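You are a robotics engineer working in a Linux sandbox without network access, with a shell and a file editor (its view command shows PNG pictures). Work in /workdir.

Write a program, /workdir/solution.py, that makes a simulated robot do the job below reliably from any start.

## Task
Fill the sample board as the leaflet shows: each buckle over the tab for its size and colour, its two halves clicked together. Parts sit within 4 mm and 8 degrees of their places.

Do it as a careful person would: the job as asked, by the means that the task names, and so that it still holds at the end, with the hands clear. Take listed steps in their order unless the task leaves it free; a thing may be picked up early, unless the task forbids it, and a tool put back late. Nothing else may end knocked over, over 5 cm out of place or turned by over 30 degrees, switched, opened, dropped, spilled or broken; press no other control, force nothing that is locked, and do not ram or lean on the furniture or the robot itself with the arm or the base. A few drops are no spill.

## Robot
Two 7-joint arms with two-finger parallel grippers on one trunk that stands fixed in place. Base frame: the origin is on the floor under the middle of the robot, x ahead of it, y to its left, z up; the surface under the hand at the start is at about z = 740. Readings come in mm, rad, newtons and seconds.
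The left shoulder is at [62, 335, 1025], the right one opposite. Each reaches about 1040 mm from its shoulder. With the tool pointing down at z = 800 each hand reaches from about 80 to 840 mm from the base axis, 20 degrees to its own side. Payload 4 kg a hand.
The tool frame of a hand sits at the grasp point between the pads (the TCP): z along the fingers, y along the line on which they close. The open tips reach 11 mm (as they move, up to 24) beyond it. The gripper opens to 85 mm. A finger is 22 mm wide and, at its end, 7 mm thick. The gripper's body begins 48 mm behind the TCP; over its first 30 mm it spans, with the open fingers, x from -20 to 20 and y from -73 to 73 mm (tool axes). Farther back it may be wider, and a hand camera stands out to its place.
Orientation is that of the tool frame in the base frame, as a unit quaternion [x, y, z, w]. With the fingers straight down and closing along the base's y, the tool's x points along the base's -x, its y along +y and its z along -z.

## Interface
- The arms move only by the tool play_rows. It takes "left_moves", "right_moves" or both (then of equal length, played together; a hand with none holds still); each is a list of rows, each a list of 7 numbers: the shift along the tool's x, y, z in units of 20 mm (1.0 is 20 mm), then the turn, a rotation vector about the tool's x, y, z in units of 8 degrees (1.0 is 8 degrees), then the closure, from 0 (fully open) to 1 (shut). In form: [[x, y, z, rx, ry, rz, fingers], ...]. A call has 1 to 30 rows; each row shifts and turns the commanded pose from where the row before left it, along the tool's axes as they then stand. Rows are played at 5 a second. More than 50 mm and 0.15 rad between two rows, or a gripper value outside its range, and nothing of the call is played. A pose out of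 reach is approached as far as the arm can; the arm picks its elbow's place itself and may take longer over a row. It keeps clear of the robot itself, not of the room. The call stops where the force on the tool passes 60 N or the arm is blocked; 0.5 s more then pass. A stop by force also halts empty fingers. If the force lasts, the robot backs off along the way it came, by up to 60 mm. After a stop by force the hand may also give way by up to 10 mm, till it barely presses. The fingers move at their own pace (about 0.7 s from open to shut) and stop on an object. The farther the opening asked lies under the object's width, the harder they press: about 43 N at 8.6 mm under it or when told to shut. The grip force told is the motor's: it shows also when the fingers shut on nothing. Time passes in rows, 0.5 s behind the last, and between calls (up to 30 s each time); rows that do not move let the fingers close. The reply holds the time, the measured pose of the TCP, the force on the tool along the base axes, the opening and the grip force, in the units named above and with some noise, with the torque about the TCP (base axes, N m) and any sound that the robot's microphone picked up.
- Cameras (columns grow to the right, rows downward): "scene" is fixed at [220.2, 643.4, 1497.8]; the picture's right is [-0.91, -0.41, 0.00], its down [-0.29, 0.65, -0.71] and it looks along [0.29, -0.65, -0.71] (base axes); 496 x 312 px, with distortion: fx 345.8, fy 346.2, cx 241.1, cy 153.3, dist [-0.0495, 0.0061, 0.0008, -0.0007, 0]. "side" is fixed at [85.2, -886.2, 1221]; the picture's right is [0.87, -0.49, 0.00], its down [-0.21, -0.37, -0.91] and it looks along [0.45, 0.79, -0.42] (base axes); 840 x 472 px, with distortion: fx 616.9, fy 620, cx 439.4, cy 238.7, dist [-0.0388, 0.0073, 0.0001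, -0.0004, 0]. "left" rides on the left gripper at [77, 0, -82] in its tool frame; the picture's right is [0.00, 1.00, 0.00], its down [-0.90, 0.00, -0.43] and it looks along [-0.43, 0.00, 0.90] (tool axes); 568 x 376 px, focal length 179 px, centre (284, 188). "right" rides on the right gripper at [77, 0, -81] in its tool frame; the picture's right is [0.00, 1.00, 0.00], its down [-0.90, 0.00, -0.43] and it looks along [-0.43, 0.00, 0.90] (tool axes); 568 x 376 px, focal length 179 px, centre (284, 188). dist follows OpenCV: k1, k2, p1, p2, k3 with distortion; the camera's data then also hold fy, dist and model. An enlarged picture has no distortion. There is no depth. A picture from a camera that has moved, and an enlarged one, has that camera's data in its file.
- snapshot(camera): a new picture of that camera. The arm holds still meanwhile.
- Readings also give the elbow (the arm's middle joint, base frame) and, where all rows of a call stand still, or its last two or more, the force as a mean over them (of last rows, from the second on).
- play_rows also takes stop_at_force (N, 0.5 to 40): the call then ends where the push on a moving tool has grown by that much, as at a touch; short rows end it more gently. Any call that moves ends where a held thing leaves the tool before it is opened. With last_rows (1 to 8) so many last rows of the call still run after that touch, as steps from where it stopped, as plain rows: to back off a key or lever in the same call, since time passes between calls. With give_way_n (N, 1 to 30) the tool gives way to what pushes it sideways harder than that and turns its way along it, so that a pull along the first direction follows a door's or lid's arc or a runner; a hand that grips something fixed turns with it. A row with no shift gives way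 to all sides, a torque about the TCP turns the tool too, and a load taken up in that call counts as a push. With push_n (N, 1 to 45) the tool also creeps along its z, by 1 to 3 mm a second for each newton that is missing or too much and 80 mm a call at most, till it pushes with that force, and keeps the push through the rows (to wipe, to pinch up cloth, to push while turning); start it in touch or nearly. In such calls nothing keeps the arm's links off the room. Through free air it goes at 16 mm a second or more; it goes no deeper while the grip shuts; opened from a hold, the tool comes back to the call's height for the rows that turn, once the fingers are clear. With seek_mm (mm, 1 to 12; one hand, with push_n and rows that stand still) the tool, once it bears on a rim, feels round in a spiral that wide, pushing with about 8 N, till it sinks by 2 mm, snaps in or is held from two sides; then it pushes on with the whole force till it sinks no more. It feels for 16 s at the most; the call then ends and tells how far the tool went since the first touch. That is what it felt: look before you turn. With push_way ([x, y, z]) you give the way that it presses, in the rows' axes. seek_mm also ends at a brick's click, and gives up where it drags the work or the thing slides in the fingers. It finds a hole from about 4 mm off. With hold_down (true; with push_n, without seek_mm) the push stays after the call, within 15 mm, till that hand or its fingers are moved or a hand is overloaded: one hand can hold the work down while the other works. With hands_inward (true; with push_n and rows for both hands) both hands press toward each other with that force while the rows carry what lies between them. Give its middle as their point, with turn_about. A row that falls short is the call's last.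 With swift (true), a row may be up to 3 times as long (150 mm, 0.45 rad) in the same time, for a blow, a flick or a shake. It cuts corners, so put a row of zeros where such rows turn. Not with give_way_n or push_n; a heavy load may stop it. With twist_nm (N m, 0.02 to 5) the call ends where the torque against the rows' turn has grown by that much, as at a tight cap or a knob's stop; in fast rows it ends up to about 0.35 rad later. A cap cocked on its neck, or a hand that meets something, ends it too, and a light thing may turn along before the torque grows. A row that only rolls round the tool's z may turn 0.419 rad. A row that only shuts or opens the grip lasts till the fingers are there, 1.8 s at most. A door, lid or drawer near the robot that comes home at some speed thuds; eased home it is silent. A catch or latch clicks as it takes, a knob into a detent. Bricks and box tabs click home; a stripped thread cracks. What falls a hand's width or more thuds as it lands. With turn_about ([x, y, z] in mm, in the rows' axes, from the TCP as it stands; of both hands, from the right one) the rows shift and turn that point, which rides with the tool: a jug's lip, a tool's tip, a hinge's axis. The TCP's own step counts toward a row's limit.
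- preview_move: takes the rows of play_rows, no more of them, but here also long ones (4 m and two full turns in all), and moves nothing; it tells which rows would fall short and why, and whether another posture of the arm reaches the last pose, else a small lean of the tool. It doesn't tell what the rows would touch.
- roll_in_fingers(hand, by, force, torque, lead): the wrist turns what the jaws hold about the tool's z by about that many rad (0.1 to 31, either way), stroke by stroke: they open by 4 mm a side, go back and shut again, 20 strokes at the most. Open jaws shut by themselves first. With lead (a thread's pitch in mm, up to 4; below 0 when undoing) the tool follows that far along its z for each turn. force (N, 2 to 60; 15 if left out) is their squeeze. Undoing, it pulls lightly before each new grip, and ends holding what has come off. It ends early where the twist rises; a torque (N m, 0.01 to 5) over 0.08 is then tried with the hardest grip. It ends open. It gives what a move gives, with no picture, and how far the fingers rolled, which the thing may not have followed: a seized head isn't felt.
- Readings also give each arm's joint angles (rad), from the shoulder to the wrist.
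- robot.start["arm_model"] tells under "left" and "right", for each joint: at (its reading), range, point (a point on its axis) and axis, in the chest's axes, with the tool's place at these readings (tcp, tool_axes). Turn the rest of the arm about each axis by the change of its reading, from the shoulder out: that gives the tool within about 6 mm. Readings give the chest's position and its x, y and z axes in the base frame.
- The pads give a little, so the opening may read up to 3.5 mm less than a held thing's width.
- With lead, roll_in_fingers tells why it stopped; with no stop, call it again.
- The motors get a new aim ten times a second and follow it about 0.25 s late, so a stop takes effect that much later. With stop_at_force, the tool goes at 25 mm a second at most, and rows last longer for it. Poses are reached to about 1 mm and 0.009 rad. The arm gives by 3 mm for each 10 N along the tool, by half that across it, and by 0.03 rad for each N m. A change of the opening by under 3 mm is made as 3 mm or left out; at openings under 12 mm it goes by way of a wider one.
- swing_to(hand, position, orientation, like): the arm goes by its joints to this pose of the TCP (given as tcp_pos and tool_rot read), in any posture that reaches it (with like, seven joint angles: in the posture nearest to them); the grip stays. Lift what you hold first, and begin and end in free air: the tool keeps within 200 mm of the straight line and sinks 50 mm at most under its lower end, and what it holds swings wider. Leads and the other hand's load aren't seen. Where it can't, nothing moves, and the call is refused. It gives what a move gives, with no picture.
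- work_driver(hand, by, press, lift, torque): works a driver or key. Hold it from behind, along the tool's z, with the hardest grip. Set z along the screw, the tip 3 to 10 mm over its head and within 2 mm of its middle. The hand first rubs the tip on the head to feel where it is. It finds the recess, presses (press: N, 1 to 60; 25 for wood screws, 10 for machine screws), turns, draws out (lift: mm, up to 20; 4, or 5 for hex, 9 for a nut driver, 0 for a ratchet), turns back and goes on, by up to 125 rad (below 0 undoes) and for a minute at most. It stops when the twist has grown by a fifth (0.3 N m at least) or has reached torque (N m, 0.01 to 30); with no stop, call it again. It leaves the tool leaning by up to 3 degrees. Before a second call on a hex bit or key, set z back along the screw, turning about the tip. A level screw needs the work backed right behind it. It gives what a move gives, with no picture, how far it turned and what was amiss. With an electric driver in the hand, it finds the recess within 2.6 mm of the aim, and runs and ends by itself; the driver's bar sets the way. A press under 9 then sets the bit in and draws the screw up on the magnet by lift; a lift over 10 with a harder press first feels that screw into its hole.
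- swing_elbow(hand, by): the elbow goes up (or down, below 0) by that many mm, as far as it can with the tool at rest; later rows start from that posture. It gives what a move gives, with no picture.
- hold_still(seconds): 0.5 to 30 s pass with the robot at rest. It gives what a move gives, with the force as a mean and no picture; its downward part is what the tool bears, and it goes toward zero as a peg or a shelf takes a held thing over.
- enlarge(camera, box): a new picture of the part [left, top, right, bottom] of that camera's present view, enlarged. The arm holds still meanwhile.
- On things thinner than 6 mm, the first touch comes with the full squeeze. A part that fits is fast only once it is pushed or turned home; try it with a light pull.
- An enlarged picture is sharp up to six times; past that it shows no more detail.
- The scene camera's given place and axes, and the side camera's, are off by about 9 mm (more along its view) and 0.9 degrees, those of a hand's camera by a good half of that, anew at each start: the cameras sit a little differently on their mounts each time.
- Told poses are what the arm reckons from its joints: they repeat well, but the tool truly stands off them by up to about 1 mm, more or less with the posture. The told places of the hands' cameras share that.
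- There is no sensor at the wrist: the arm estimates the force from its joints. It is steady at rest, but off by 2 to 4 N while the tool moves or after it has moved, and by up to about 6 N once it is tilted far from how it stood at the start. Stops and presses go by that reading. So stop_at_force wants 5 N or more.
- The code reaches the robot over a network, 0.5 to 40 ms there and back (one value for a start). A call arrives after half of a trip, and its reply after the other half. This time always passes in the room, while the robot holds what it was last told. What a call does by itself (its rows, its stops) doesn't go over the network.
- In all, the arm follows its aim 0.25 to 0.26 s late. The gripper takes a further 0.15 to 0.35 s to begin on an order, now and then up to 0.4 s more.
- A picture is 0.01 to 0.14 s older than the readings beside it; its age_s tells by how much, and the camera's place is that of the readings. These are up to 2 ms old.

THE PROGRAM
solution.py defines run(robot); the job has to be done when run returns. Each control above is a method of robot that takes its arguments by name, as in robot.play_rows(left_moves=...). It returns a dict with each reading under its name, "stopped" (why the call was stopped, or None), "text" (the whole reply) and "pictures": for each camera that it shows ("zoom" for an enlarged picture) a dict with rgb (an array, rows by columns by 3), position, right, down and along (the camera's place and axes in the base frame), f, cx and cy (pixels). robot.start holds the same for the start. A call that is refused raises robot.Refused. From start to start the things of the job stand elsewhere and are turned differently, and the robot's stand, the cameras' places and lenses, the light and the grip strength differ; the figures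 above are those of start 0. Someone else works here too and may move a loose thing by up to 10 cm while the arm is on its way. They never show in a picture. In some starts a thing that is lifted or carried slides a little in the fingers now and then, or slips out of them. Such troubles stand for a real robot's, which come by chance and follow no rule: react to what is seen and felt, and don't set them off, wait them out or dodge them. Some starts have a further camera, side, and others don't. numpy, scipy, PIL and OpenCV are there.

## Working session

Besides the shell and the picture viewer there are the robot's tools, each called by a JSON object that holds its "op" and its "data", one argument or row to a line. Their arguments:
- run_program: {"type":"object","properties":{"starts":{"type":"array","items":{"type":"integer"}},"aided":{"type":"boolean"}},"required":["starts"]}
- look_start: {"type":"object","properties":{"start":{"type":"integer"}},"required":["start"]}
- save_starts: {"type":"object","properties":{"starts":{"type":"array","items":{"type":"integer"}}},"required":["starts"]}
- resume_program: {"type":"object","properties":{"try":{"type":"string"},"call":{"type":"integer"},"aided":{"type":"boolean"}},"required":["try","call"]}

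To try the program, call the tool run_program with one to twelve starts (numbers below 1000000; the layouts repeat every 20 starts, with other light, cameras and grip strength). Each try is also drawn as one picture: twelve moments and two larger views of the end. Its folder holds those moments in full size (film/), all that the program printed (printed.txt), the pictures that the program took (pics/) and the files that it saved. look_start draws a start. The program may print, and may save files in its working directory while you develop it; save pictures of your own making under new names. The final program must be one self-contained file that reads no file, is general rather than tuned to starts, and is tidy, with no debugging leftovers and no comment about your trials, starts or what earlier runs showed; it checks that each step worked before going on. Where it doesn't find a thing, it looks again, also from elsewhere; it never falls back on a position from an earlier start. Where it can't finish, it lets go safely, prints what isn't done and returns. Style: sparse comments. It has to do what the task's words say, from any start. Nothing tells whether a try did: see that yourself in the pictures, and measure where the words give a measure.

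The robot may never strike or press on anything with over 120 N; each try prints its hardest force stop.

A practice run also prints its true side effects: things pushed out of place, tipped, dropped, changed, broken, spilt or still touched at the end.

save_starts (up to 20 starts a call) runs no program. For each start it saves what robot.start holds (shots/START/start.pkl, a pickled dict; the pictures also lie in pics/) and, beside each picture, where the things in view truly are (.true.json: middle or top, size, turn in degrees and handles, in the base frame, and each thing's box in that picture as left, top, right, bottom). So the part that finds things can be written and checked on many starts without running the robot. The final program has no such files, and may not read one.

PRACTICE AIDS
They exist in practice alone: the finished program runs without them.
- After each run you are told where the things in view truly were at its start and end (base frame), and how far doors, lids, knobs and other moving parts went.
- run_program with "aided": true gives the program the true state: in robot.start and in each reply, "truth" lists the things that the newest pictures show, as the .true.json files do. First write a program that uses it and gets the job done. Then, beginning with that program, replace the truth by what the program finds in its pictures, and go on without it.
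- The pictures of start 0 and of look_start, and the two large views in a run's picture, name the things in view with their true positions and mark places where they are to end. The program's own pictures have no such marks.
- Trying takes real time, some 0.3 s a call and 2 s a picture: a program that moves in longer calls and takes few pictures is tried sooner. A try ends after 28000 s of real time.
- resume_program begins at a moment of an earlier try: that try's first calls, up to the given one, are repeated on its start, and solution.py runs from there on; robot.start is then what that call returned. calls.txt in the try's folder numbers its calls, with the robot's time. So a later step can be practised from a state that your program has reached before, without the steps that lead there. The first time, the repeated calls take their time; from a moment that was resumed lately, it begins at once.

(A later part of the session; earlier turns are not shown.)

```bash
cd /workdir && sed -n 860,1310p solution.py
```

```text
        return -270 < x < 165 and abs(y) < 540

    def known(self, but=None):
        return [part for part in self.parts if part is not but and not part.lost]

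    def neighbours(self, part, point):
        return pieces_of(other for other in self.known(part) if np.linalg.norm(other.middle - point) < 110)

    def seated(self, body):
        return not body.lost and near(self.board @ body.seat, body.pose, 3.5, 5)

    def placed(self, part):
        return self.seated(part) if part.body is None else not part.lost and gap_before(part) is not None

    def note_board(self, pose):
        board = level(pose, self.board[2, 3])
        for part in self.parts:
            if part.pose is not None and self.on_board(part.middle):
                part.pose = board @ inv(self.board) @ part.pose
        self.board = board

    def locate(self, view, part, guess, tilted=True):
        """The best fit of a part near the guess: flat on the board, a tray or the table, or else askew."""
        shape, middle = part.shape, place(guess, part.shape.middle)
        behind = self.neighbours(part, middle)
        table = self.board[2, 3] - BOARD_THICKNESS
        ray = middle - view.camera[:3, 3]

        def lying(z):
            spot = middle + ray * (z + shape.height / 2 - middle[2]) / ray[2]
            return shift(*spot) @ turn(z=heading(guess))

        def attempt(start, leeway, slack):
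            return fit_part(view, shape, part.colour, start @ shift(*-shape.middle), leeway, slack, behind)

        best = None
        for ground in [BOARD_THICKNESS] if self.on_board(middle) else [TRAY_THICKNESS, 0]:
            seen = attempt(lying(table + ground), (6, 6, 0.7, 0.3, 0.3, 8), 4)
            best = seen if best is None or seen.support > best.support + 0.05 else best
            if best.support > 0.78:
                return best
        if tilted:
            starts = [guess @ shift(*shape.middle)]
            starts += [lying(table + 13) @ turn(x, y) for x, y in ((0, 15), (0, -15), (15, 0), (-15, 0))]
            fits = [attempt(start, (6, 6, 8, 12, 12, 8), 6) for start in starts]
            fits = [seen for seen in fits if corners_of(moved(shape.pieces, seen.pose))[:, 2].min() > table - 3]
            best = max([best] + [seen for seen in fits if seen.support > best.support + 0.1], key=SUPPORT)
        return best

    def recognise(self, view, part, guess):
        """Tells whether the part lies near the guess, and notes its pose if so."""
        seen = self.locate(view, part, guess)
        part.lost = True
        if seen.support > 0.65:
            part.note(seen.pose)
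        return not part.lost

    def pick_out(self, view, colour, spot, reach):
        """Looks for lost parts of a colour among the patches that no known part explains."""
        lost = {part.name: part for part in self.parts if part.lost and part.colour == colour}
        guesses = search_parts(view, colour, lost, spot, reach, pieces_of(self.known())) if lost else []
        guesses += [(part.name, pose) for part in lost.values() for pose in part.likely_poses()]
        for tilted in (False, True):
            for name, guess in guesses:
                part = lost[name]
                taken = any(np.linalg.norm(other.middle - place(guess, part.shape.middle)) < 20
                            for other in self.known())
                if part.lost and not taken and self.before_leaflet(guess):
                    seen = self.locate(view, part, guess, tilted)
                    if seen.support > (0.7 if tilted else 0.62):
                        part.note(seen.pose)

    def survey(self, spot, reach=150):
        """Looks down on a spot and notes the loose parts that lie around it."""
        arm = self.arms_for(spot)[0]
        self.use(arm)
        arm.move(arm.within_reach(shift(spot[0] + 25, spot[1], spot[2] + 165)), opening=OPEN)
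        view = arm.look(spot + box(-reach, reach, -reach, reach, 0, 0)[0])
        for part in self.known():
            if not part.done and view.shows(part.bounds(3)).all():
                self.recognise(view, part, part.pose)
        for colour in COLOURS:
            self.pick_out(view, colour, spot, reach)
        return view

    def strays(self, view, part, spot, reach):
        """Patches of the part's colour on and between the board and the trays that nothing else explains."""
        known = moved(LABELS, self.board) + pieces_of(self.known(part))
        return [patch for patch in find_patches(view, part.colour, spot, reach, known)
                if all(abs(place(inv(self.home), patch.middle)[:2]) < WORK_HALF)]

    def search(self, part):
        """Looks for a part where it was last, then on the trays, then all round."""
        trays = TRAY_SPOTS[::-1] if part.body else TRAY_SPOTS
        own, *others = (place(self.home, (*spot, 0)) for spot in trays + OTHER_SPOTS)
        likely = [own] if part.pose is None else [np.r_[part.middle[:2], own[2]], own]
        if part.pose is not None and self.on_board(part.middle):
            self.note_board(self.find_board(self.active))
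        patches = []
        for spot in likely + [spot + (80, 40, 0) for spot in likely] + others:
            view = self.survey(spot)
            if not part.lost:
                return
            patches += self.strays(view, part, spot, 150)
        part.tries += TRIES // 4
        if patches:
            part.pose, part.misses = shift(*max(patches, key=AREA).middle - part.shape.middle), MISSES
        raise Setback(f"the {part} was not found")

    def free_grips(self, part):
        """The part's grips: first those that leave the fingers clear of other things and have not failed."""
        obstacles = moved(TABS, self.board) + self.neighbours(part, part.middle)
        if part.pose[2, 3] < self.board[2, 3] - 5:
            obstacles += moved(BOARD, self.board)
        return sorted(part.grips(), key=lambda grip: part.blocked.count(grip)
                      + 1.5 * overlap(moved(grip.fingers(), part.pose), obstacles))


# The job

HOVER, CARRY = 42, 45
LEANS = (0, 4, -4, 8, -8, 12, -12, 16, 20, 24)
PINCH_GAP = {"wide": 2.4, "narrow": 5}
ON_EDGE = 24


class Job(Bench):
    def plan(self, part, choices):
        """The first of the choices (grip, fingertip clearance, spot on the board) that an arm can reach."""
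        for grip, clear, spot in choices:
            for lean in LEANS:
                for arm in self.arms_for(part.middle):
                    hand = grip.hand(arm, lean, clear)
                    poses = (part.pose @ hand, self.board @ spot @ hand)
                    if all(arm.reaches(raised(pose, up)) for pose in poses for up in (0, CARRY)):
                        return arm, grip, hand, spot
        raise Setback(f"the {part} is out of reach")

    def approach(self, part, choose, others=()):
        """Brings a hand over the part and has a close look at it and the others."""
        for _ in range(4):
            if part.lost:
                self.search(part)
            arm, grip, hand, spot = self.plan(part, choose())
            self.use(arm)
            expected = part.pose
            arm.move(raised(expected @ hand, HOVER), opening=grip.opening)
            view = arm.look(np.vstack([each.bounds(15) for each in (part, *others)]))
            if self.recognise(view, part, expected) and near(expected, part.pose, 6, 6):
                for other in others:
                    if not self.recognise(view, other, other.pose):
                        raise Setback(f"the {other} is not where it was")
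                return arm, grip, hand, spot
        raise Setback(f"the {part} could not be made out")

    def reach_down(self, arm, goal, height):
        """Lowers the open fingers past a thing of that height; tells whether they got there."""
        arm.align(raised(goal, height + 3))
        if arm.feel(goal, 3):
            short = arm.pose[2, 3] - goal[2, 3]
            arm.move(raised(arm.pose, 2 if short < 3 else 10), 5)
            return short < 3
        return True

    def see_held(self, arm, part, grip, held):
        """The part's pose in the hand as the camera shows it; None if it is not near the expected one."""
        part.pose = arm.pose @ held
        view = arm.look(part.bounds(14))
        behind = self.neighbours(part, part.middle) if part.middle[2] < self.board[2, 3] + 20 else ()
        best = fit_part(view, part.shape, part.colour, view.hand @ held, grip.leeway(2, 2), 4, behind)
        for swivel in (0, 15, -15):
            if best.support < 0.85:
                about = turn(y=swivel) if grip.sideways else turn(x=swivel)
                start = view.hand @ held @ shift(grip.x) @ about @ shift(-grip.x)
                seen = fit_part(view, part.shape, part.colour, start, grip.leeway(8, 12), 9, behind)
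                best = seen if seen.support > best.support + 0.05 else best
        if best.support < 0.65:
            return None
        held = inv(view.hand) @ best.pose
        if grip.sideways:
            arm.centre_on(held @ shift(grip.x))
        return held

    def take(self, arm, part, grip, hand, hidden=False):
        """Grips a part where it lies; gives its pose in the hand, as seen unless it is mostly hidden."""
        part.blocked.append(grip)
        part.lost = True
        if not self.reach_down(arm, part.pose @ hand, part.shape.height - 2):
            raise Setback(f"a finger met something beside the {part}")
        arm.grip(grip.span - 10)
        if not arm.holds(grip.span):
            raise Setback(f"the fingers missed the {part}")
        expected = inv(arm.pose) @ part.pose
        held = expected if hidden else self.see_held(arm, part, grip, expected)
        if held is None or not near(expected, held, 7, 12):
            raise Setback(f"the {part} was not gripped as meant")
        part.blocked = []
        return held

    def let_go(self, arm, opening):
        arm.grip(opening)
        arm.move(raised(arm.pose, HOVER), 12)

    def carry(self, arm, part, grip, held, spot):
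        """Takes the held part to over a spot on the board; gives the board's pose as seen from there."""
        for enough in (0.88, 0.65, 0.65):
            arm.move(raised(self.board @ spot @ inv(held), CARRY), 25)
            if not arm.holds(grip.span):
                raise Setback(f"the {part} slipped out")
            clutter = moved(part.shape.pieces, arm.pose @ held) + moved(TABS, self.board) + pieces_of(self.known())
            seen = fit_board(arm.look(), self.board, (5, 5, 1, 0.4, 0.4, 2), clutter, (8, 5, 3, 2, 2))
            if seen.support > enough * arm.clarity and seen.count > 50:
                self.note_board(seen.pose)
                return seen.pose
            self.note_board(self.find_board(arm))
        raise Setback("the sample board could not be made out")

    def onto_tab(self, arm, body, grip, taken):
        """Lowers the held body over its tab; tells whether it got down to the board."""
        held = taken
        for nudge in (0, 0, 1.5, -1.5):
            board = self.carry(arm, body, grip, held, body.seat)
            held = self.see_held(arm, body, grip, held)
            if held is None or not near(taken, held, 9, 8):
                return False
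            goal = board @ body.seat @ shift(nudge) @ inv(held)
            if not arm.reaches(goal, 8):
                return False
            arm.align(raised(goal, TAB_HEIGHT + 3))
            arm.feel(raised(goal, -1.5))
            if arm.pose[2, 3] - goal[2, 3] < 3:
                return True
            arm.move(raised(arm.pose, 10), 5)
        return False

    def into_lay_by(self, arm, part, grip, taken):
        """Sets the held part down on the free strip of its lane, allowing for a slide in the fingers."""
        goal = self.carry(arm, part, grip, taken, part.lay_by) @ part.lay_by @ inv(taken)
        held = self.see_held(arm, part, grip, taken)
        if held is not None:
            slide = place(goal @ held, part.shape.middle) - place(goal @ taken, part.shape.middle)
            goal = shift(*-slide[:2]) @ goal
            arm.align(raised(goal, CARRY))
        arm.feel(raised(goal, -1.5), 2.5)

    def bring(self, part):
        """Puts a body over its tab; a clip, or a body that is badly held, goes to its lay-by."""
        def choose():
            usual = part.grips()[:2] if part.kind != "clip" else []
            return [(grip, 2.5, part.seat if grip in usual else part.lay_by) for grip in self.free_grips(part)]

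        part.misses += 1
        arm, grip, hand, spot = self.approach(part, choose)
        if self.placed(part):
            part.misses = 0
            return
        held = self.take(arm, part, grip, hand)
        part.misses = 0
        origin = arm.pose
        try:
            arm.move(raised(origin, CARRY), 10)
            if spot is part.lay_by or not self.onto_tab(arm, part, grip, held):
                spot = part.lay_by
                self.into_lay_by(arm, part, grip, held)
        except Setback:
            if arm.holds(grip.span):
                arm.move(raised(arm.pose, max(0, origin[2, 3] + CARRY - arm.pose[2, 3])), 10)
                arm.move(raised(origin, CARRY), 25)
                arm.feel(origin, 2.5)
            part.pose = arm.pose @ held
            raise
        part.note(self.board @ spot)
        self.let_go(arm, grip.opening)
        if spot is part.seat:
            self.recognise(arm.look(part.bounds(15)), part, part.pose)

    def grab(self, arm, part):
        """Closes the upright hand on a part as it lies, going by its patch of colour alone."""
        spot = np.r_[part.middle[:2], self.board[2, 3]]
        arm.move(arm.within_reach(shift(*spot + (60, 0, 120))), opening=OPEN)
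        patches = self.strays(arm.look(spot + box(-70, 70, -70, 70, 0, 0)[0]), part, spot, 70)
        if not patches:
            raise Setback(f"the {part} could not be made out")
        patch = max(patches, key=AREA)
        angle = next(part.grab_angles) if patch.width > ON_EDGE else 0
        opening = min((patch.length if angle else patch.width) + 14, OPEN)
        yaw = arm.outward * ((arm.outward * (patch.angle + angle) + 30) % 180 - 30)
        pose = shift(*patch.middle) @ turn(z=yaw)
        between = moved([box(-12, 12, -opening / 2, opening / 2, 0, 0)], pose)
        crowded = overlap(between, moved(TABS, self.board) + pieces_of(self.known(part)))
        arm.move(raised(pose, 75), opening=opening)
        if arm.feel(raised(pose, tip_reach(opening) + (16 if crowded else -BOARD_THICKNESS)), 3):
            arm.move(raised(arm.pose, tip_reach(opening - 29) - tip_reach(opening) + 1), 5)
        arm.grip(0)
        if arm.read("opening") < 5:
            raise Setback(f"the fingers missed the {part}")

    def lay_flat(self, part):
        """Moves a part that is wedged or stands on edge to a clear spot of the nearer tray."""
        def room(spot):
            return min((np.linalg.norm(other.middle - spot) for other in self.known(part)), default=0)

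        part.misses = MISSES // 2
        trays = [place(self.home, (*spot, 0)) for spot in TRAY_SPOTS]
        tray = min(trays, key=lambda spot: np.linalg.norm(spot - part.middle))
        self.survey(tray)
        arm, part.lost = self.active, True
        self.grab(arm, part)
        on_edge = arm.read("opening") < ON_EDGE
        spot = max((tray + (x, y, 0) for x in (-45, 0, 45) for y in (-55, 0, 55)), key=room)
        goal = arm.within_reach(shift(*spot + (0, 0, 15)) @ turn(z=arm.yaw))
        arm.move(raised(arm.pose, 55), 10)
        arm.move(raised(goal, 65), 25)
        arm.feel(goal, 2.5)
        part.pose = shift(*spot)
        arm.grip(OPEN)
        if on_edge:
            arm.move(raised(goal, 20), 10)
            arm.feel(arm.pose @ shift(y=65), 5)
        arm.move(raised(arm.pose, HOVER), 12)

    def slide_in(self, clip, body):
        """Slides the clip along the board into the body until its barbs meet resistance."""
        arm, grip, hand, _ = self.approach(clip, lambda: [(clip.grips()[0], 2.5, clip.seat)], [body])
        if gap_before(clip) is None or not self.seated(body):
            return
        begun = gap_before(clip) < clip.shape.front - 8
        held = self.take(arm, clip, grip, hand, hidden=begun)
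        z = self.board[2, 3]
        clip.note(level(arm.pose @ held, z))
        hand = raised(inv(clip.pose) @ arm.pose, 0.3)
        entry = clip.shape.front + 3
        for gap in (entry - 13, -1 if begun else 0.2):
            expected = body.pose
            view = arm.look(np.vstack([clip.bounds(8), body.bounds(8)]))
            if not self.recognise(view, body, expected) or not near(expected, body.pose, 4, 5):
                raise Setback(f"the {clip} did not enter its body")
            mouth = level(body.pose, z)
            now = -(inv(mouth) @ clip.pose)[0, 3]
            if now > gap:
                arm.align(mouth @ shift(-min(now, entry)) @ hand)
                arm.feel(mouth @ shift(-gap) @ hand)
                clip.pose = level(arm.pose @ inv(hand), z)
        self.let_go(arm, grip.opening)

    def pinch(self, clip, body):
        """Presses the halves together from both ends; tells whether they are closed."""
        length = body.shape.front - clip.shape.back
        grip = Grip(body.shape.front - length / 2, False, length, (OPEN - length) / 2)
        arm, _, hand, _ = self.approach(body, lambda: [(grip, 5.5, body.seat)], [clip])
        gap = gap_before(clip)
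        if gap is None or gap > PINCH_GAP[clip.size] or not self.seated(body):
            return False
        mouth = level(body.pose, self.board[2, 3])
        if not any(self.reach_down(arm, mouth @ shift(nudge - gap / 2) @ hand, body.shape.height - 8)
                   for nudge in (0, 1, -1, 2, -2)):
            raise Setback(f"the fingers did not get past the {body}")
        arm.sounds.clear()
        for squeeze in (6, 12):
            arm.grip(length - squeeze)
            if clicked := any("snap" in sound for sound in arm.sounds):
                break
        self.let_go(arm, OPEN)
        view = arm.look(np.vstack([clip.bounds(12), body.bounds(12)]))
        if not (self.recognise(view, body, body.pose) and self.recognise(view, clip, clip.pose)):
            raise Setback(f"the {clip} could not be made out")
        gap = gap_before(clip)
        return gap is not None and gap < (1.2 if clicked else 0.6)

    def advance(self, part):
        """Takes the next step with a part."""
        body = part.body
        if part.misses >= MISSES and part.pose is not None:
            self.lay_flat(part)
        elif body is None:
            self.bring(part)
            part.done = self.seated(part)
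        elif not self.seated(body):
            body.done = False
            self.note_board(self.find_board(self.active))
        elif not self.placed(part):
            self.bring(part)
        elif gap_before(part) > PINCH_GAP[part.size]:
            self.slide_in(part, body)
        elif self.pinch(part, body):
            self.parts.remove(part)
            body.kind = "buckle"

    def withdraw(self):
        """Lets go and takes the hand up from the bench."""
        arm = self.active
        with suppress(Setback):
            self.let_go(arm, arm.read("opening") + 8)

    def inspect(self):
        """Checks every finished part once more from above the board."""
        arm = self.arms_for(self.board[:3, 3])[0]
        self.use(arm)
        self.note_board(self.find_board(arm))
        for size in SIZES:
            row = [part for part in self.parts if part.size == size and part.done]
            view = arm.look(np.vstack([part.bounds(8) for part in row])) if row else None
            for part in row:
                part.done = self.recognise(view, part, part.pose) and self.seated(part)

    def next_part(self):
        waiting = (part for part in self.parts if not part.done and part.tries < TRIES)
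        return next((part for part in waiting if part.body is None or part.body.done), None)

    def attempt(self, step, *arguments):
        try:
            step(*arguments)
        except (Setback, ValueError, cv2.error) as setback:
            print(f"Trying again: {setback}")
            self.withdraw()

    def fill(self):
        for part in self.parts:
            part.tries = 0
        while part := self.next_part():
            part.tries += 1
            self.attempt(self.advance, part)

    def work(self):
        self.prepare()
        self.fill()
        for _ in range(3):
            self.attempt(self.inspect)
            if all(part.done for part in self.parts):
                return
            self.fill()

    def finish(self):
        for arm in self.arms:
            with suppress(Setback):
                arm.move(arm.rest, opening=OPEN)
        undone = [str(part) for part in self.parts if not part.done] if self.parts else ["all buckles"]
        print("Not done: " + ", ".join(undone) if undone else "All six buckles are on their tabs and closed.")


def run(robot):
    job = Job(robot)
    try:
        job.work()
    except Setback as setback:
        print(f"Stopped: {setback}")
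    finally:
        job.finish()
```

{"op": "run_program", "data": {
  "starts": [210,211,212,213,214,215,216,217,218,219],
  "aided": false
}}

```text
start 210: the program ran to its end; ended at 732 s after 476 calls; force stops 0; side effects: none; picture: runs/019_start210/film.png
truly, at the start (base frame, mm): wide black buckle body middle [547.0, 355.0, 755.0], turned -90.0 degrees; wide red buckle body middle [449.0, 437.0, 755.0], turned -90.0 degrees; wide teal buckle body middle [449.0, 273.0, 755.0], turned -90.0 degrees; narrow black buckle body middle [445.0, 355.0, 754.0], turned -90.0 degrees; narrow red buckle body middle [543.0, 273.0, 754.0], turned -90.0 degrees; narrow teal buckle body middle [543.0, 437.0, 754.0], turned -90.0 degrees; wide black buckle clip middle [438.0, -297.0, 755.0], turned -89.0 degrees; wide red buckle clip middle [537.0, -131.0, 755.0], turned -89.0 degrees; wide teal buckle clip middle [538.0, -213.0, 755.0], turned -89.0 degrees; narrow black buckle clip middle [537.0, -295.0, 754.0], turned -89.0 degrees; narrow red buckle clip middle [433.0, -215.0, 754.0], turned -89.0 degrees; narrow teal buckle clip middle [431.0, -133.0, 754.0], turned -89.0 degrees; buckle clip board middle [488.0, -214.0, 744.0], turned -89.0 degrees; buckle sample board middle [515.0, 70.0, 751.0], turned -90.0 degrees; buckle body board middle [495.0, 355.0, 744.0], turned -90.0 degrees
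truly, at the end (base frame, mm): wide black buckle body middle [597.0, 153.0, 757.0], turned -89.0 degrees; wide red buckle body middle [597.0, 69.0, 757.0], turned -90.0 degrees; wide teal buckle body middle [597.0, -13.0, 758.0], turned -90.0 degrees; narrow black buckle body middle [463.0, 153.0, 756.0], turned -90.0 degrees; narrow red buckle body middle [463.0, 69.0, 756.0], turned -90.0 degrees; narrow teal buckle body middle [464.0, -13.0, 756.0], turned -90.0 degrees; wide black buckle clip middle [573.0, 152.0, 757.0], turned -89.0 degrees; wide red buckle clip middle [574.0, 69.0, 757.0], turned -90.0 degrees; wide teal buckle clip middle [574.0, -13.0, 758.0], turned -90.0 degrees; narrow black buckle clip middle [440.0, 153.0, 756.0], turned -90.0 degrees; narrow red buckle clip middle [439.0, 69.0, 756.0], turned -90.0 degrees; narrow teal buckle clip middle [440.0, -13.0, 756.0], turned -90.0 degrees; buckle body board middle [495.0, 355.0, 744.0], turned -90.0 degrees; buckle clip board middle [488.0, -214.0, 744.0], turned -89.0 degrees; teal cord lock barrel middle [660.0, -595.0, 764.0], turned -90.0 degrees
All six buckles are on their tabs and closed.

start 211: the program ran to its end; ended at 735 s after 480 calls; force stops 0; side effects: none; picture: runs/019_start211/film.png
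truly, at the start (base frame, mm): wide black buckle body middle [547.0, 255.0, 755.0], turned -90.0 degrees; wide red buckle body middle [449.0, 337.0, 755.0], turned -90.0 degrees; wide teal buckle body middle [449.0, 173.0, 755.0], turned -90.0 degrees; narrow black buckle body middle [445.0, 255.0, 754.0], turned -90.0 degrees; narrow red buckle body middle [543.0, 173.0, 754.0], turned -90.0 degrees; narrow teal buckle body middle [543.0, 337.0, 754.0], turned -90.0 degrees; wide black buckle clip middle [425.0, -391.0, 755.0], turned -89.0 degrees; wide red buckle clip middle [524.0, -225.0, 755.0], turned -89.0 degrees; wide teal buckle clip middle [526.0, -307.0, 755.0], turned -89.0 degrees; narrow black buckle clip middle [524.0, -389.0, 754.0], turned -89.0 degrees; narrow red buckle clip middle [420.0, -309.0, 754.0], turned -89.0 degrees; narrow teal buckle clip middle [419.0, -227.0, 754.0], turned -89.0 degrees; buckle sample board middle [515.0, -30.0, 751.0], turned -90.0 degrees; buckle body board middle [495.0, 255.0, 744.0], turned -90.0 degrees; buckle clip board middle [475.0, -308.0, 744.0], turned -89.0 degrees
truly, at the end (base frame, mm): wide black buckle body middle [598.0, 53.0, 758.0], turned -90.0 degrees; wide red buckle body middle [597.0, -31.0, 757.0], turned -89.0 degrees; wide teal buckle body middle [598.0, -114.0, 757.0], turned -90.0 degrees; narrow black buckle body middle [464.0, 53.0, 756.0], turned -89.0 degrees; narrow red buckle body middle [464.0, -30.0, 756.0], turned -90.0 degrees; narrow teal buckle body middle [464.0, -114.0, 756.0], turned -88.0 degrees; wide black buckle clip middle [574.0, 53.0, 758.0], turned -90.0 degrees; wide red buckle clip middle [574.0, -31.0, 757.0], turned -89.0 degrees; wide teal buckle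 clip middle [574.0, -114.0, 757.0], turned -90.0 degrees; narrow black buckle clip middle [441.0, 53.0, 756.0], turned -89.0 degrees; narrow red buckle clip middle [441.0, -30.0, 756.0], turned -90.0 degrees; narrow teal buckle clip middle [440.0, -114.0, 756.0], turned -88.0 degrees; buckle clip board middle [475.0, -308.0, 744.0], turned -89.0 degrees; buckle body board middle [495.0, 255.0, 744.0], turned -90.0 degrees
All six buckles are on their tabs and closed.

start 212: the program ran to its end; ended at 18097 s after 15503 calls; force stops 0; side effects: none; picture: runs/019_start212/film.png
truly, at the start (base frame, mm): wide black buckle body middle [655.0, 407.0, 755.0], turned -96.0 degrees; wide red buckle body middle [566.0, 499.0, 755.0], turned -96.0 degrees; wide teal buckle body middle [550.0, 335.0, 755.0], turned -96.0 degrees; narrow black buckle body middle [554.0, 417.0, 754.0], turned -96.0 degrees; narrow red buckle body middle [644.0, 326.0, 754.0], turned -96.0 degrees; narrow teal buckle body middle [660.0, 489.0, 754.0], turned -96.0 degrees; wide black buckle clip middle [522.0, -247.0, 755.0], turned -89.0 degrees; wide red buckle clip middle [622.0, -82.0, 755.0], turned -89.0 degrees; wide teal buckle clip middle [623.0, -164.0, 755.0], turned -89.0 degrees; narrow black buckle clip middle [620.0, -246.0, 754.0], turned -89.0 degrees; narrow red buckle clip middle [517.0, -165.0, 754.0], turned -89.0 degrees; narrow teal buckle clip middle [516.0, -83.0, 754.0], turned -89.0 degrees; buckle clip board middle [572.0, -164.0, 744.0], turned -89.0 degrees; buckle body board middle [604.0, 413.0, 744.0], turned -96.0 degrees; buckle sample board middle [615.0, 120.0, 751.0], turned -90.0 degrees; leaflet middle [918.0, 15.0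, 873.0], turned -91.0 degrees
truly, at the end (base frame, mm): wide black buckle body middle [545.0, 191.0, 757.0], turned -85.0 degrees; wide red buckle body middle [552.0, 108.0, 757.0], turned -86.0 degrees; wide teal buckle body middle [613.0, 28.0, 758.0], turned -86.0 degrees; narrow black buckle body middle [412.0, 182.0, 756.0], turned -86.0 degrees; narrow red buckle body middle [419.0, 99.0, 756.0], turned -85.0 degrees; narrow teal buckle body middle [480.0, 19.0, 756.0], turned -86.0 degrees; wide black buckle clip middle [522.0, -247.0, 755.0], turned -89.0 degrees; wide red buckle clip middle [622.0, -82.0, 755.0], turned -89.0 degrees; wide teal buckle clip middle [589.0, 27.0, 758.0], turned -86.0 degrees; narrow black buckle clip middle [620.0, -246.0, 754.0], turned -89.0 degrees; narrow red buckle clip middle [517.0, -165.0, 754.0], turned -89.0 degrees; narrow teal buckle clip middle [456.0, 18.0, 756.0], turned -86.0 degrees; buckle body board middle [604.0, 413.0, 744.0], turned -96.0 degrees; buckle clip board middle [572.0, -164.0, 744.0], turned -89.0 degrees
Trying again: the left arm fell short
Trying again: the left arm fell short
Trying again: the left arm fell short
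Not done: wide red body, wide black body, wide red clip, wide black clip, narrow red body, narrow black body, narrow red clip, narrow black clip

start 213: the program ran to its end; ended at 763 s after 479 calls; force stops 0; side effects: none; picture: runs/019_start213/film.png
truly, at the start (base frame, mm): wide black buckle body middle [597.0, 405.0, 755.0], turned -90.0 degrees; wide red buckle body middle [499.0, 487.0, 755.0], turned -90.0 degrees; wide teal buckle body middle [499.0, 323.0, 755.0], turned -90.0 degrees; narrow black buckle body middle [495.0, 405.0, 754.0], turned -90.0 degrees; narrow red buckle body middle [593.0, 323.0, 754.0], turned -90.0 degrees; narrow teal buckle body middle [593.0, 487.0, 754.0], turned -90.0 degrees; wide black buckle clip middle [494.0, -247.0, 755.0], turned -90.0 degrees; wide red buckle clip middle [596.0, -83.0, 755.0], turned -90.0 degrees; wide teal buckle clip middle [596.0, -165.0, 755.0], turned -90.0 degrees; narrow black buckle clip middle [592.0, -247.0, 754.0], turned -90.0 degrees; narrow red buckle clip middle [490.0, -165.0, 754.0], turned -90.0 degrees; narrow teal buckle clip middle [490.0, -83.0, 754.0], turned -90.0 degrees; buckle clip board middle [545.0, -165.0, 744.0], turned -90.0 degrees; buckle body board middle [545.0, 405.0, 744.0], turned -90.0 degrees; buckle sample board middle [565.0, 120.0, 751.0], turned -90.0 degrees
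truly, at the end (base frame, mm): wide black buckle body middle [647.0, 203.0, 757.0], turned -91.0 degrees; wide red buckle body middle [647.0, 121.0, 757.0], turned -90.0 degrees; wide teal buckle body middle [647.0, 36.0, 757.0], turned -90.0 degrees; narrow black buckle body middle [514.0, 203.0, 756.0], turned -90.0 degrees; narrow red buckle body middle [514.0, 120.0, 756.0], turned -90.0 degrees; narrow teal buckle body middle [514.0, 37.0, 756.0], turned -90.0 degrees; wide black buckle clip middle [623.0, 204.0, 757.0], turned -91.0 degrees; wide red buckle clip middle [624.0, 121.0, 757.0], turned -90.0 degrees; wide teal buckle clip middle [624.0, 36.0, 757.0], turned -90.0 degrees; narrow black buckle clip middle [491.0, 203.0, 756.0], turned -90.0 degrees; narrow red buckle clip middle [490.0, 120.0, 756.0], turned -90.0 degrees; narrow teal buckle clip middle [490.0, 37.0, 756.0], turned -90.0 degrees; buckle body board middle [545.0, 405.0, 744.0], turned -90.0 degrees; teal cord lock barrel middle [710.0, -545.0, 764.0], turned -90.0 degrees; buckle clip board middle [545.0, -165.0, 744.0], turned -90.0 degrees
All six buckles are on their tabs and closed.

start 214: the program ran to its end; ended at 718 s after 475 calls; force stops 0; side effects: none; picture: runs/019_start214/film.png
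truly, at the start (base frame, mm): wide black buckle body middle [454.0, 311.0, 755.0], turned -88.0 degrees; wide red buckle body middle [353.0, 391.0, 755.0], turned -88.0 degrees; wide teal buckle body middle [358.0, 227.0, 755.0], turned -88.0 degrees; narrow black buckle body middle [352.0, 308.0, 754.0], turned -88.0 degrees; narrow red buckle body middle [452.0, 229.0, 754.0], turned -88.0 degrees; narrow teal buckle body middle [448.0, 393.0, 754.0], turned -88.0 degrees; wide black buckle clip middle [307.0, -340.0, 755.0], turned -94.0 degrees; wide red buckle clip middle [421.0, -184.0, 755.0], turned -94.0 degrees; wide teal buckle clip middle [415.0, -266.0, 755.0], turned -94.0 degrees; narrow black buckle clip middle [405.0, -347.0, 754.0], turned -94.0 degrees; narrow red buckle clip middle [309.0, -258.0, 754.0], turned -94.0 degrees; narrow teal buckle clip middle [315.0, -176.0, 754.0], turned -94.0 degrees; buckle clip board middle [364.0, -262.0, 744.0], turned -94.0 degrees; buckle body board middle [402.0, 310.0, 744.0], turned -88.0 degrees; buckle sample board middle [415.0, 20.0, 751.0], turned -90.0 degrees; leaflet middle [748.0, 18.0, 873.0], turned -103.0 degrees
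truly, at the end (base frame, mm): wide black buckle body middle [496.0, 103.0, 757.0], turned -90.0 degrees; wide red buckle body middle [496.0, 20.0, 758.0], turned -90.0 degrees; wide teal buckle body middle [497.0, -63.0, 758.0], turned -90.0 degrees; narrow black buckle body middle [363.0, 103.0, 756.0], turned -90.0 degrees; narrow red buckle body middle [363.0, 21.0, 756.0], turned -90.0 degrees; narrow teal buckle body middle [363.0, -63.0, 756.0], turned -90.0 degrees; wide black buckle clip middle [473.0, 103.0, 757.0], turned -90.0 degrees; wide red buckle clip middle [473.0, 20.0, 758.0], turned -90.0 degrees; wide teal buckle clip middle [473.0, -63.0, 758.0], turned -90.0 degrees; narrow black buckle clip middle [340.0, 103.0, 756.0], turned -90.0 degrees; narrow red buckle clip middle [340.0, 21.0, 756.0], turned -90.0 degrees; narrow teal buckle clip middle [339.0, -63.0, 756.0], turned -90.0 degrees; buckle body board middle [402.0, 310.0, 744.0], turned -88.0 degrees; buckle clip board middle [364.0, -262.0, 744.0], turned -94.0 degrees; teal cord lock barrel middle [560.0, -645.0, 764.0], turned -90.0 degrees; red cord lock barrel middle [620.0, -645.0, 764.0], turned -90.0 degrees
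All six buckles are on their tabs and closed.

start 215: the program ran to its end; ended at 770 s after 496 calls; force stops 0; side effects: none; picture: runs/019_start215/film.png
truly, at the start (base frame, mm): wide black buckle body middle [609.0, 258.0, 755.0], turned -89.0 degrees; wide red buckle body middle [510.0, 339.0, 755.0], turned -89.0 degrees; wide teal buckle body middle [512.0, 175.0, 755.0], turned -89.0 degrees; narrow black buckle body middle [508.0, 257.0, 754.0], turned -89.0 degrees; narrow red buckle body middle [607.0, 176.0, 754.0], turned -89.0 degrees; narrow teal buckle body middle [605.0, 340.0, 754.0], turned -89.0 degrees; wide black buckle clip middle [478.0, -386.0, 755.0], turned -93.0 degrees; wide red buckle clip middle [589.0, -227.0, 755.0], turned -93.0 degrees; wide teal buckle clip middle [584.0, -309.0, 755.0], turned -93.0 degrees; narrow black buckle clip middle [577.0, -391.0, 754.0], turned -93.0 degrees; narrow red buckle clip middle [479.0, -304.0, 754.0], turned -93.0 degrees; narrow teal buckle clip middle [483.0, -222.0, 754.0], turned -93.0 degrees; buckle clip board middle [534.0, -306.0, 744.0], turned -93.0 degrees; buckle sample board middle [565.0, -30.0, 751.0], turned -90.0 degrees; buckle body board middle [557.0, 257.0, 744.0], turned -89.0 degrees
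truly, at the end (base frame, mm): wide black buckle body middle [647.0, 54.0, 758.0], turned -90.0 degrees; wide red buckle body middle [647.0, -29.0, 757.0], turned -90.0 degrees; wide teal buckle body middle [647.0, -112.0, 757.0], turned -90.0 degrees; narrow black buckle body middle [514.0, 54.0, 756.0], turned -90.0 degrees; narrow red buckle body middle [514.0, -28.0, 756.0], turned -90.0 degrees; narrow teal buckle body middle [514.0, -113.0, 756.0], turned -90.0 degrees; wide black buckle clip middle [624.0, 54.0, 758.0], turned -90.0 degrees; wide red buckle clip middle [624.0, -29.0, 757.0], turned -90.0 degrees; wide teal buckle clip middle [624.0, -112.0, 757.0], turned -90.0 degrees; narrow black buckle clip middle [490.0, 54.0, 756.0], turned -90.0 degrees; narrow red buckle clip middle [490.0, -28.0, 756.0], turned -90.0 degrees; narrow teal buckle clip middle [491.0, -112.0, 756.0], turned -90.0 degrees; buckle clip board middle [534.0, -306.0, 744.0], turned -93.0 degrees; buckle body board middle [557.0, 257.0, 744.0], turned -89.0 degrees
Trying again: stopped in row 5 (right hand): the held thing left the tool; the commanded pose is now the measured one
All six buckles are on their tabs and closed.

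start 216: the program ran to its end; ended at 867 s after 540 calls; force stops 0; side effects: none; picture: runs/019_start216/film.png
truly, at the start (base frame, mm): wide black buckle body middle [447.0, 205.0, 755.0], turned -90.0 degrees; wide red buckle body middle [349.0, 287.0, 755.0], turned -90.0 degrees; wide teal buckle body middle [349.0, 123.0, 755.0], turned -90.0 degrees; narrow black buckle body middle [345.0, 205.0, 754.0], turned -90.0 degrees; narrow red buckle body middle [443.0, 123.0, 754.0], turned -90.0 degrees; narrow teal buckle body middle [443.0, 287.0, 754.0], turned -90.0 degrees; wide black buckle clip middle [291.0, -443.0, 755.0], turned -91.0 degrees; wide red buckle clip middle [397.0, -281.0, 755.0], turned -91.0 degrees; wide teal buckle clip middle [395.0, -363.0, 755.0], turned -91.0 degrees; narrow black buckle clip middle [390.0, -445.0, 754.0], turned -91.0 degrees; narrow red buckle clip middle [289.0, -361.0, 754.0], turned -91.0 degrees; narrow teal buckle clip middle [291.0, -279.0, 754.0], turned -91.0 degrees; buckle body board middle [395.0, 205.0, 744.0], turned -90.0 degrees; buckle clip board middle [344.0, -362.0, 744.0], turned -91.0 degrees; buckle sample board middle [415.0, -80.0, 751.0], turned -90.0 degrees; lining middle [776.0, 288.0, 759.0], its own corners [[747.0, 348.0, 741.0], [673.0, 227.0, 752.0], [860.0, 283.0, 741.0], [782.0, 406.0, 741.0]], 30% lying open
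truly, at the end (base frame, mm): wide black buckle body middle [498.0, 4.0, 757.0], turned -90.0 degrees; wide red buckle body middle [500.0, -78.0, 758.0], turned -91.0 degrees; wide teal buckle body middle [499.0, -162.0, 758.0], turned -90.0 degrees; narrow black buckle body middle [365.0, 4.0, 756.0], turned -90.0 degrees; narrow red buckle body middle [365.0, -80.0, 756.0], turned -90.0 degrees; narrow teal buckle body middle [366.0, -163.0, 756.0], turned -90.0 degrees; wide black buckle clip middle [475.0, 4.0, 757.0], turned -90.0 degrees; wide red buckle clip middle [476.0, -78.0, 758.0], turned -91.0 degrees; wide teal buckle clip middle [475.0, -162.0, 758.0], turned -90.0 degrees; narrow black buckle clip middle [341.0, 4.0, 756.0], turned -90.0 degrees; narrow red buckle clip middle [341.0, -80.0, 756.0], turned -90.0 degrees; narrow teal buckle clip middle [342.0, -163.0, 756.0], turned -90.0 degrees; buckle clip board middle [344.0, -362.0, 744.0], turned -91.0 degrees; buckle body board middle [395.0, 205.0, 744.0], turned -90.0 degrees; teal cord lock barrel middle [560.0, -745.0, 764.0], turned -90.0 degrees
Trying again: the wide red clip did not enter its body
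All six buckles are on their tabs and closed.

start 217: the program ran to its end; ended at 782 s after 500 calls; force stops 0; side effects: none; picture: runs/019_start217/film.png
truly, at the start (base frame, mm): wide black buckle body middle [497.0, 345.0, 755.0], turned -92.0 degrees; wide red buckle body middle [402.0, 430.0, 755.0], turned -92.0 degrees; wide teal buckle body middle [397.0, 266.0, 755.0], turned -92.0 degrees; narrow black buckle body middle [396.0, 348.0, 754.0], turned -92.0 degrees; narrow red buckle body middle [491.0, 263.0, 754.0], turned -92.0 degrees; narrow teal buckle body middle [496.0, 427.0, 754.0], turned -92.0 degrees; wide black buckle clip middle [394.0, -297.0, 755.0], turned -90.0 degrees; wide red buckle clip middle [496.0, -133.0, 755.0], turned -90.0 degrees; wide teal buckle clip middle [496.0, -215.0, 755.0], turned -90.0 degrees; narrow black buckle clip middle [492.0, -297.0, 754.0], turned -90.0 degrees; narrow red buckle clip middle [390.0, -215.0, 754.0], turned -90.0 degrees; narrow teal buckle clip middle [390.0, -133.0, 754.0], turned -90.0 degrees; buckle body board middle [445.0, 347.0, 744.0], turned -92.0 degrees; buckle clip board middle [445.0, -215.0, 744.0], turned -90.0 degrees; buckle sample board middle [465.0, 70.0, 751.0], turned -90.0 degrees; leaflet middle [837.0, -22.0, 873.0], turned -95.0 degrees
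truly, at the end (base frame, mm): wide black buckle body middle [546.0, 153.0, 758.0], turned -90.0 degrees; wide red buckle body middle [545.0, 71.0, 758.0], turned -90.0 degrees; wide teal buckle body middle [545.0, -12.0, 758.0], turned -91.0 degrees; narrow black buckle body middle [411.0, 153.0, 756.0], turned -91.0 degrees; narrow red buckle body middle [412.0, 71.0, 756.0], turned -91.0 degrees; narrow teal buckle body middle [412.0, -12.0, 756.0], turned -93.0 degrees; wide black buckle clip middle [523.0, 153.0, 758.0], turned -90.0 degrees; wide red buckle clip middle [521.0, 71.0, 758.0], turned -90.0 degrees; wide teal buckle clip middle [522.0, -12.0, 758.0], turned -91.0 degrees; narrow black buckle clip middle [388.0, 154.0, 756.0], turned -91.0 degrees; narrow red buckle clip middle [389.0, 71.0, 756.0], turned -91.0 degrees; narrow teal buckle clip middle [388.0, -11.0, 756.0], turned -93.0 degrees; buckle body board middle [445.0, 347.0, 744.0], turned -92.0 degrees; buckle clip board middle [445.0, -215.0, 744.0], turned -90.0 degrees; teal cord lock barrel middle [610.0, -595.0, 764.0], turned -90.0 degrees; red cord lock barrel middle [670.0, -595.0, 764.0], turned -90.0 degrees
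All six buckles are on their tabs and closed.

start 218: the program ran to its end; ended at 744 s after 499 calls; force stops 0; side effects: none; picture: runs/019_start218/film.png
truly, at the start (base frame, mm): wide black buckle body middle [556.0, 305.0, 755.0], turned -86.0 degrees; wide red buckle body middle [452.0, 379.0, 755.0], turned -86.0 degrees; wide teal buckle body middle [464.0, 216.0, 755.0], turned -86.0 degrees; narrow black buckle body middle [455.0, 297.0, 754.0], turned -86.0 degrees; narrow red buckle body middle [558.0, 223.0, 754.0], turned -86.0 degrees; narrow teal buckle body middle [547.0, 386.0, 754.0], turned -86.0 degrees; wide black buckle clip middle [446.0, -339.0, 755.0], turned -91.0 degrees; wide red buckle clip middle [551.0, -176.0, 755.0], turned -91.0 degrees; wide teal buckle clip middle [549.0, -258.0, 755.0], turned -91.0 degrees; narrow black buckle clip middle [544.0, -340.0, 754.0], turned -91.0 degrees; narrow red buckle clip middle [444.0, -257.0, 754.0], turned -91.0 degrees; narrow teal buckle clip middle [445.0, -175.0, 754.0], turned -91.0 degrees; buckle sample board middle [515.0, 20.0, 751.0], turned -90.0 degrees; buckle body board middle [504.0, 301.0, 744.0], turned -86.0 degrees; buckle clip board middle [499.0, -258.0, 744.0], turned -91.0 degrees; leaflet middle [865.0, -40.0, 873.0], turned -104.0 degrees
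truly, at the end (base frame, mm): wide black buckle body middle [596.0, 102.0, 758.0], turned -89.0 degrees; wide red buckle body middle [595.0, 19.0, 757.0], turned -90.0 degrees; wide teal buckle body middle [595.0, -64.0, 757.0], turned -90.0 degrees; narrow black buckle body middle [462.0, 102.0, 756.0], turned -88.0 degrees; narrow red buckle body middle [461.0, 18.0, 756.0], turned -89.0 degrees; narrow teal buckle body middle [461.0, -63.0, 756.0], turned -90.0 degrees; wide black buckle clip middle [572.0, 102.0, 758.0], turned -89.0 degrees; wide red buckle clip middle [571.0, 19.0, 757.0], turned -90.0 degrees; wide teal buckle clip middle [572.0, -64.0, 757.0], turned -90.0 degrees; narrow black buckle clip middle [438.0, 101.0, 756.0], turned -88.0 degrees; narrow red buckle clip middle [438.0, 18.0, 756.0], turned -89.0 degrees; narrow teal buckle clip middle [438.0, -63.0, 756.0], turned -90.0 degrees; buckle body board middle [504.0, 301.0, 744.0], turned -86.0 degrees; buckle clip board middle [499.0, -258.0, 744.0], turned -91.0 degrees; teal cord lock barrel middle [660.0, -645.0, 764.0], turned -90.0 degrees
All six buckles are on their tabs and closed.

start 219: the program ran to its end; ended at 820 s after 549 calls; force stops 0; side effects: none; picture: runs/019_start219/film.png
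truly, at the start (base frame, mm): wide black buckle body middle [546.0, 348.0, 755.0], turned -91.0 degrees; wide red buckle body middle [450.0, 431.0, 755.0], turned -91.0 degrees; wide teal buckle body middle [447.0, 267.0, 755.0], turned -91.0 degrees; narrow black buckle body middle [445.0, 349.0, 754.0], turned -91.0 degrees; narrow red buckle body middle [541.0, 266.0, 754.0], turned -91.0 degrees; narrow teal buckle body middle [544.0, 430.0, 754.0], turned -91.0 degrees; wide black buckle clip middle [428.0, -291.0, 755.0], turned -91.0 degrees; wide red buckle clip middle [534.0, -129.0, 755.0], turned -91.0 degrees; wide teal buckle clip middle [532.0, -211.0, 755.0], turned -91.0 degrees; narrow black buckle clip middle [526.0, -293.0, 754.0], turned -91.0 degrees; narrow red buckle clip middle [426.0, -209.0, 754.0], turned -91.0 degrees; narrow teal buckle clip middle [428.0, -127.0, 754.0], turned -91.0 degrees; buckle clip board middle [481.0, -210.0, 744.0], turned -91.0 degrees; buckle body board middle [494.0, 348.0, 744.0], turned -91.0 degrees; buckle sample board middle [515.0, 70.0, 751.0], turned -90.0 degrees; leaflet middle [803.0, 18.0, 873.0], turned -87.0 degrees
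truly, at the end (base frame, mm): wide black buckle body middle [595.0, 152.0, 758.0], turned -88.0 degrees; wide red buckle body middle [595.0, 68.0, 758.0], turned -88.0 degrees; wide teal buckle body middle [595.0, -13.0, 757.0], turned -90.0 degrees; narrow black buckle body middle [463.0, 152.0, 756.0], turned -89.0 degrees; narrow red buckle body middle [462.0, 68.0, 756.0], turned -89.0 degrees; narrow teal buckle body middle [461.0, -13.0, 756.0], turned -90.0 degrees; wide black buckle clip middle [572.0, 152.0, 758.0], turned -88.0 degrees; wide red buckle clip middle [572.0, 67.0, 758.0], turned -88.0 degrees; wide teal buckle clip middle [571.0, -13.0, 757.0], turned -90.0 degrees; narrow black buckle clip middle [439.0, 152.0, 756.0], turned -89.0 degrees; narrow red buckle clip middle [439.0, 68.0, 756.0], turned -89.0 degrees; narrow teal buckle clip middle [438.0, -13.0, 756.0], turned -90.0 degrees; buckle body board middle [494.0, 348.0, 744.0], turned -91.0 degrees; buckle clip board middle [481.0, -210.0, 744.0], turned -91.0 degrees; teal cord lock barrel middle [660.0, -595.0, 764.0], turned -90.0 degrees
Trying again: stopped in row 4 (right hand): the held thing left the tool; the commanded pose is now the measured one
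All six buckles are on their tabs and closed.
```

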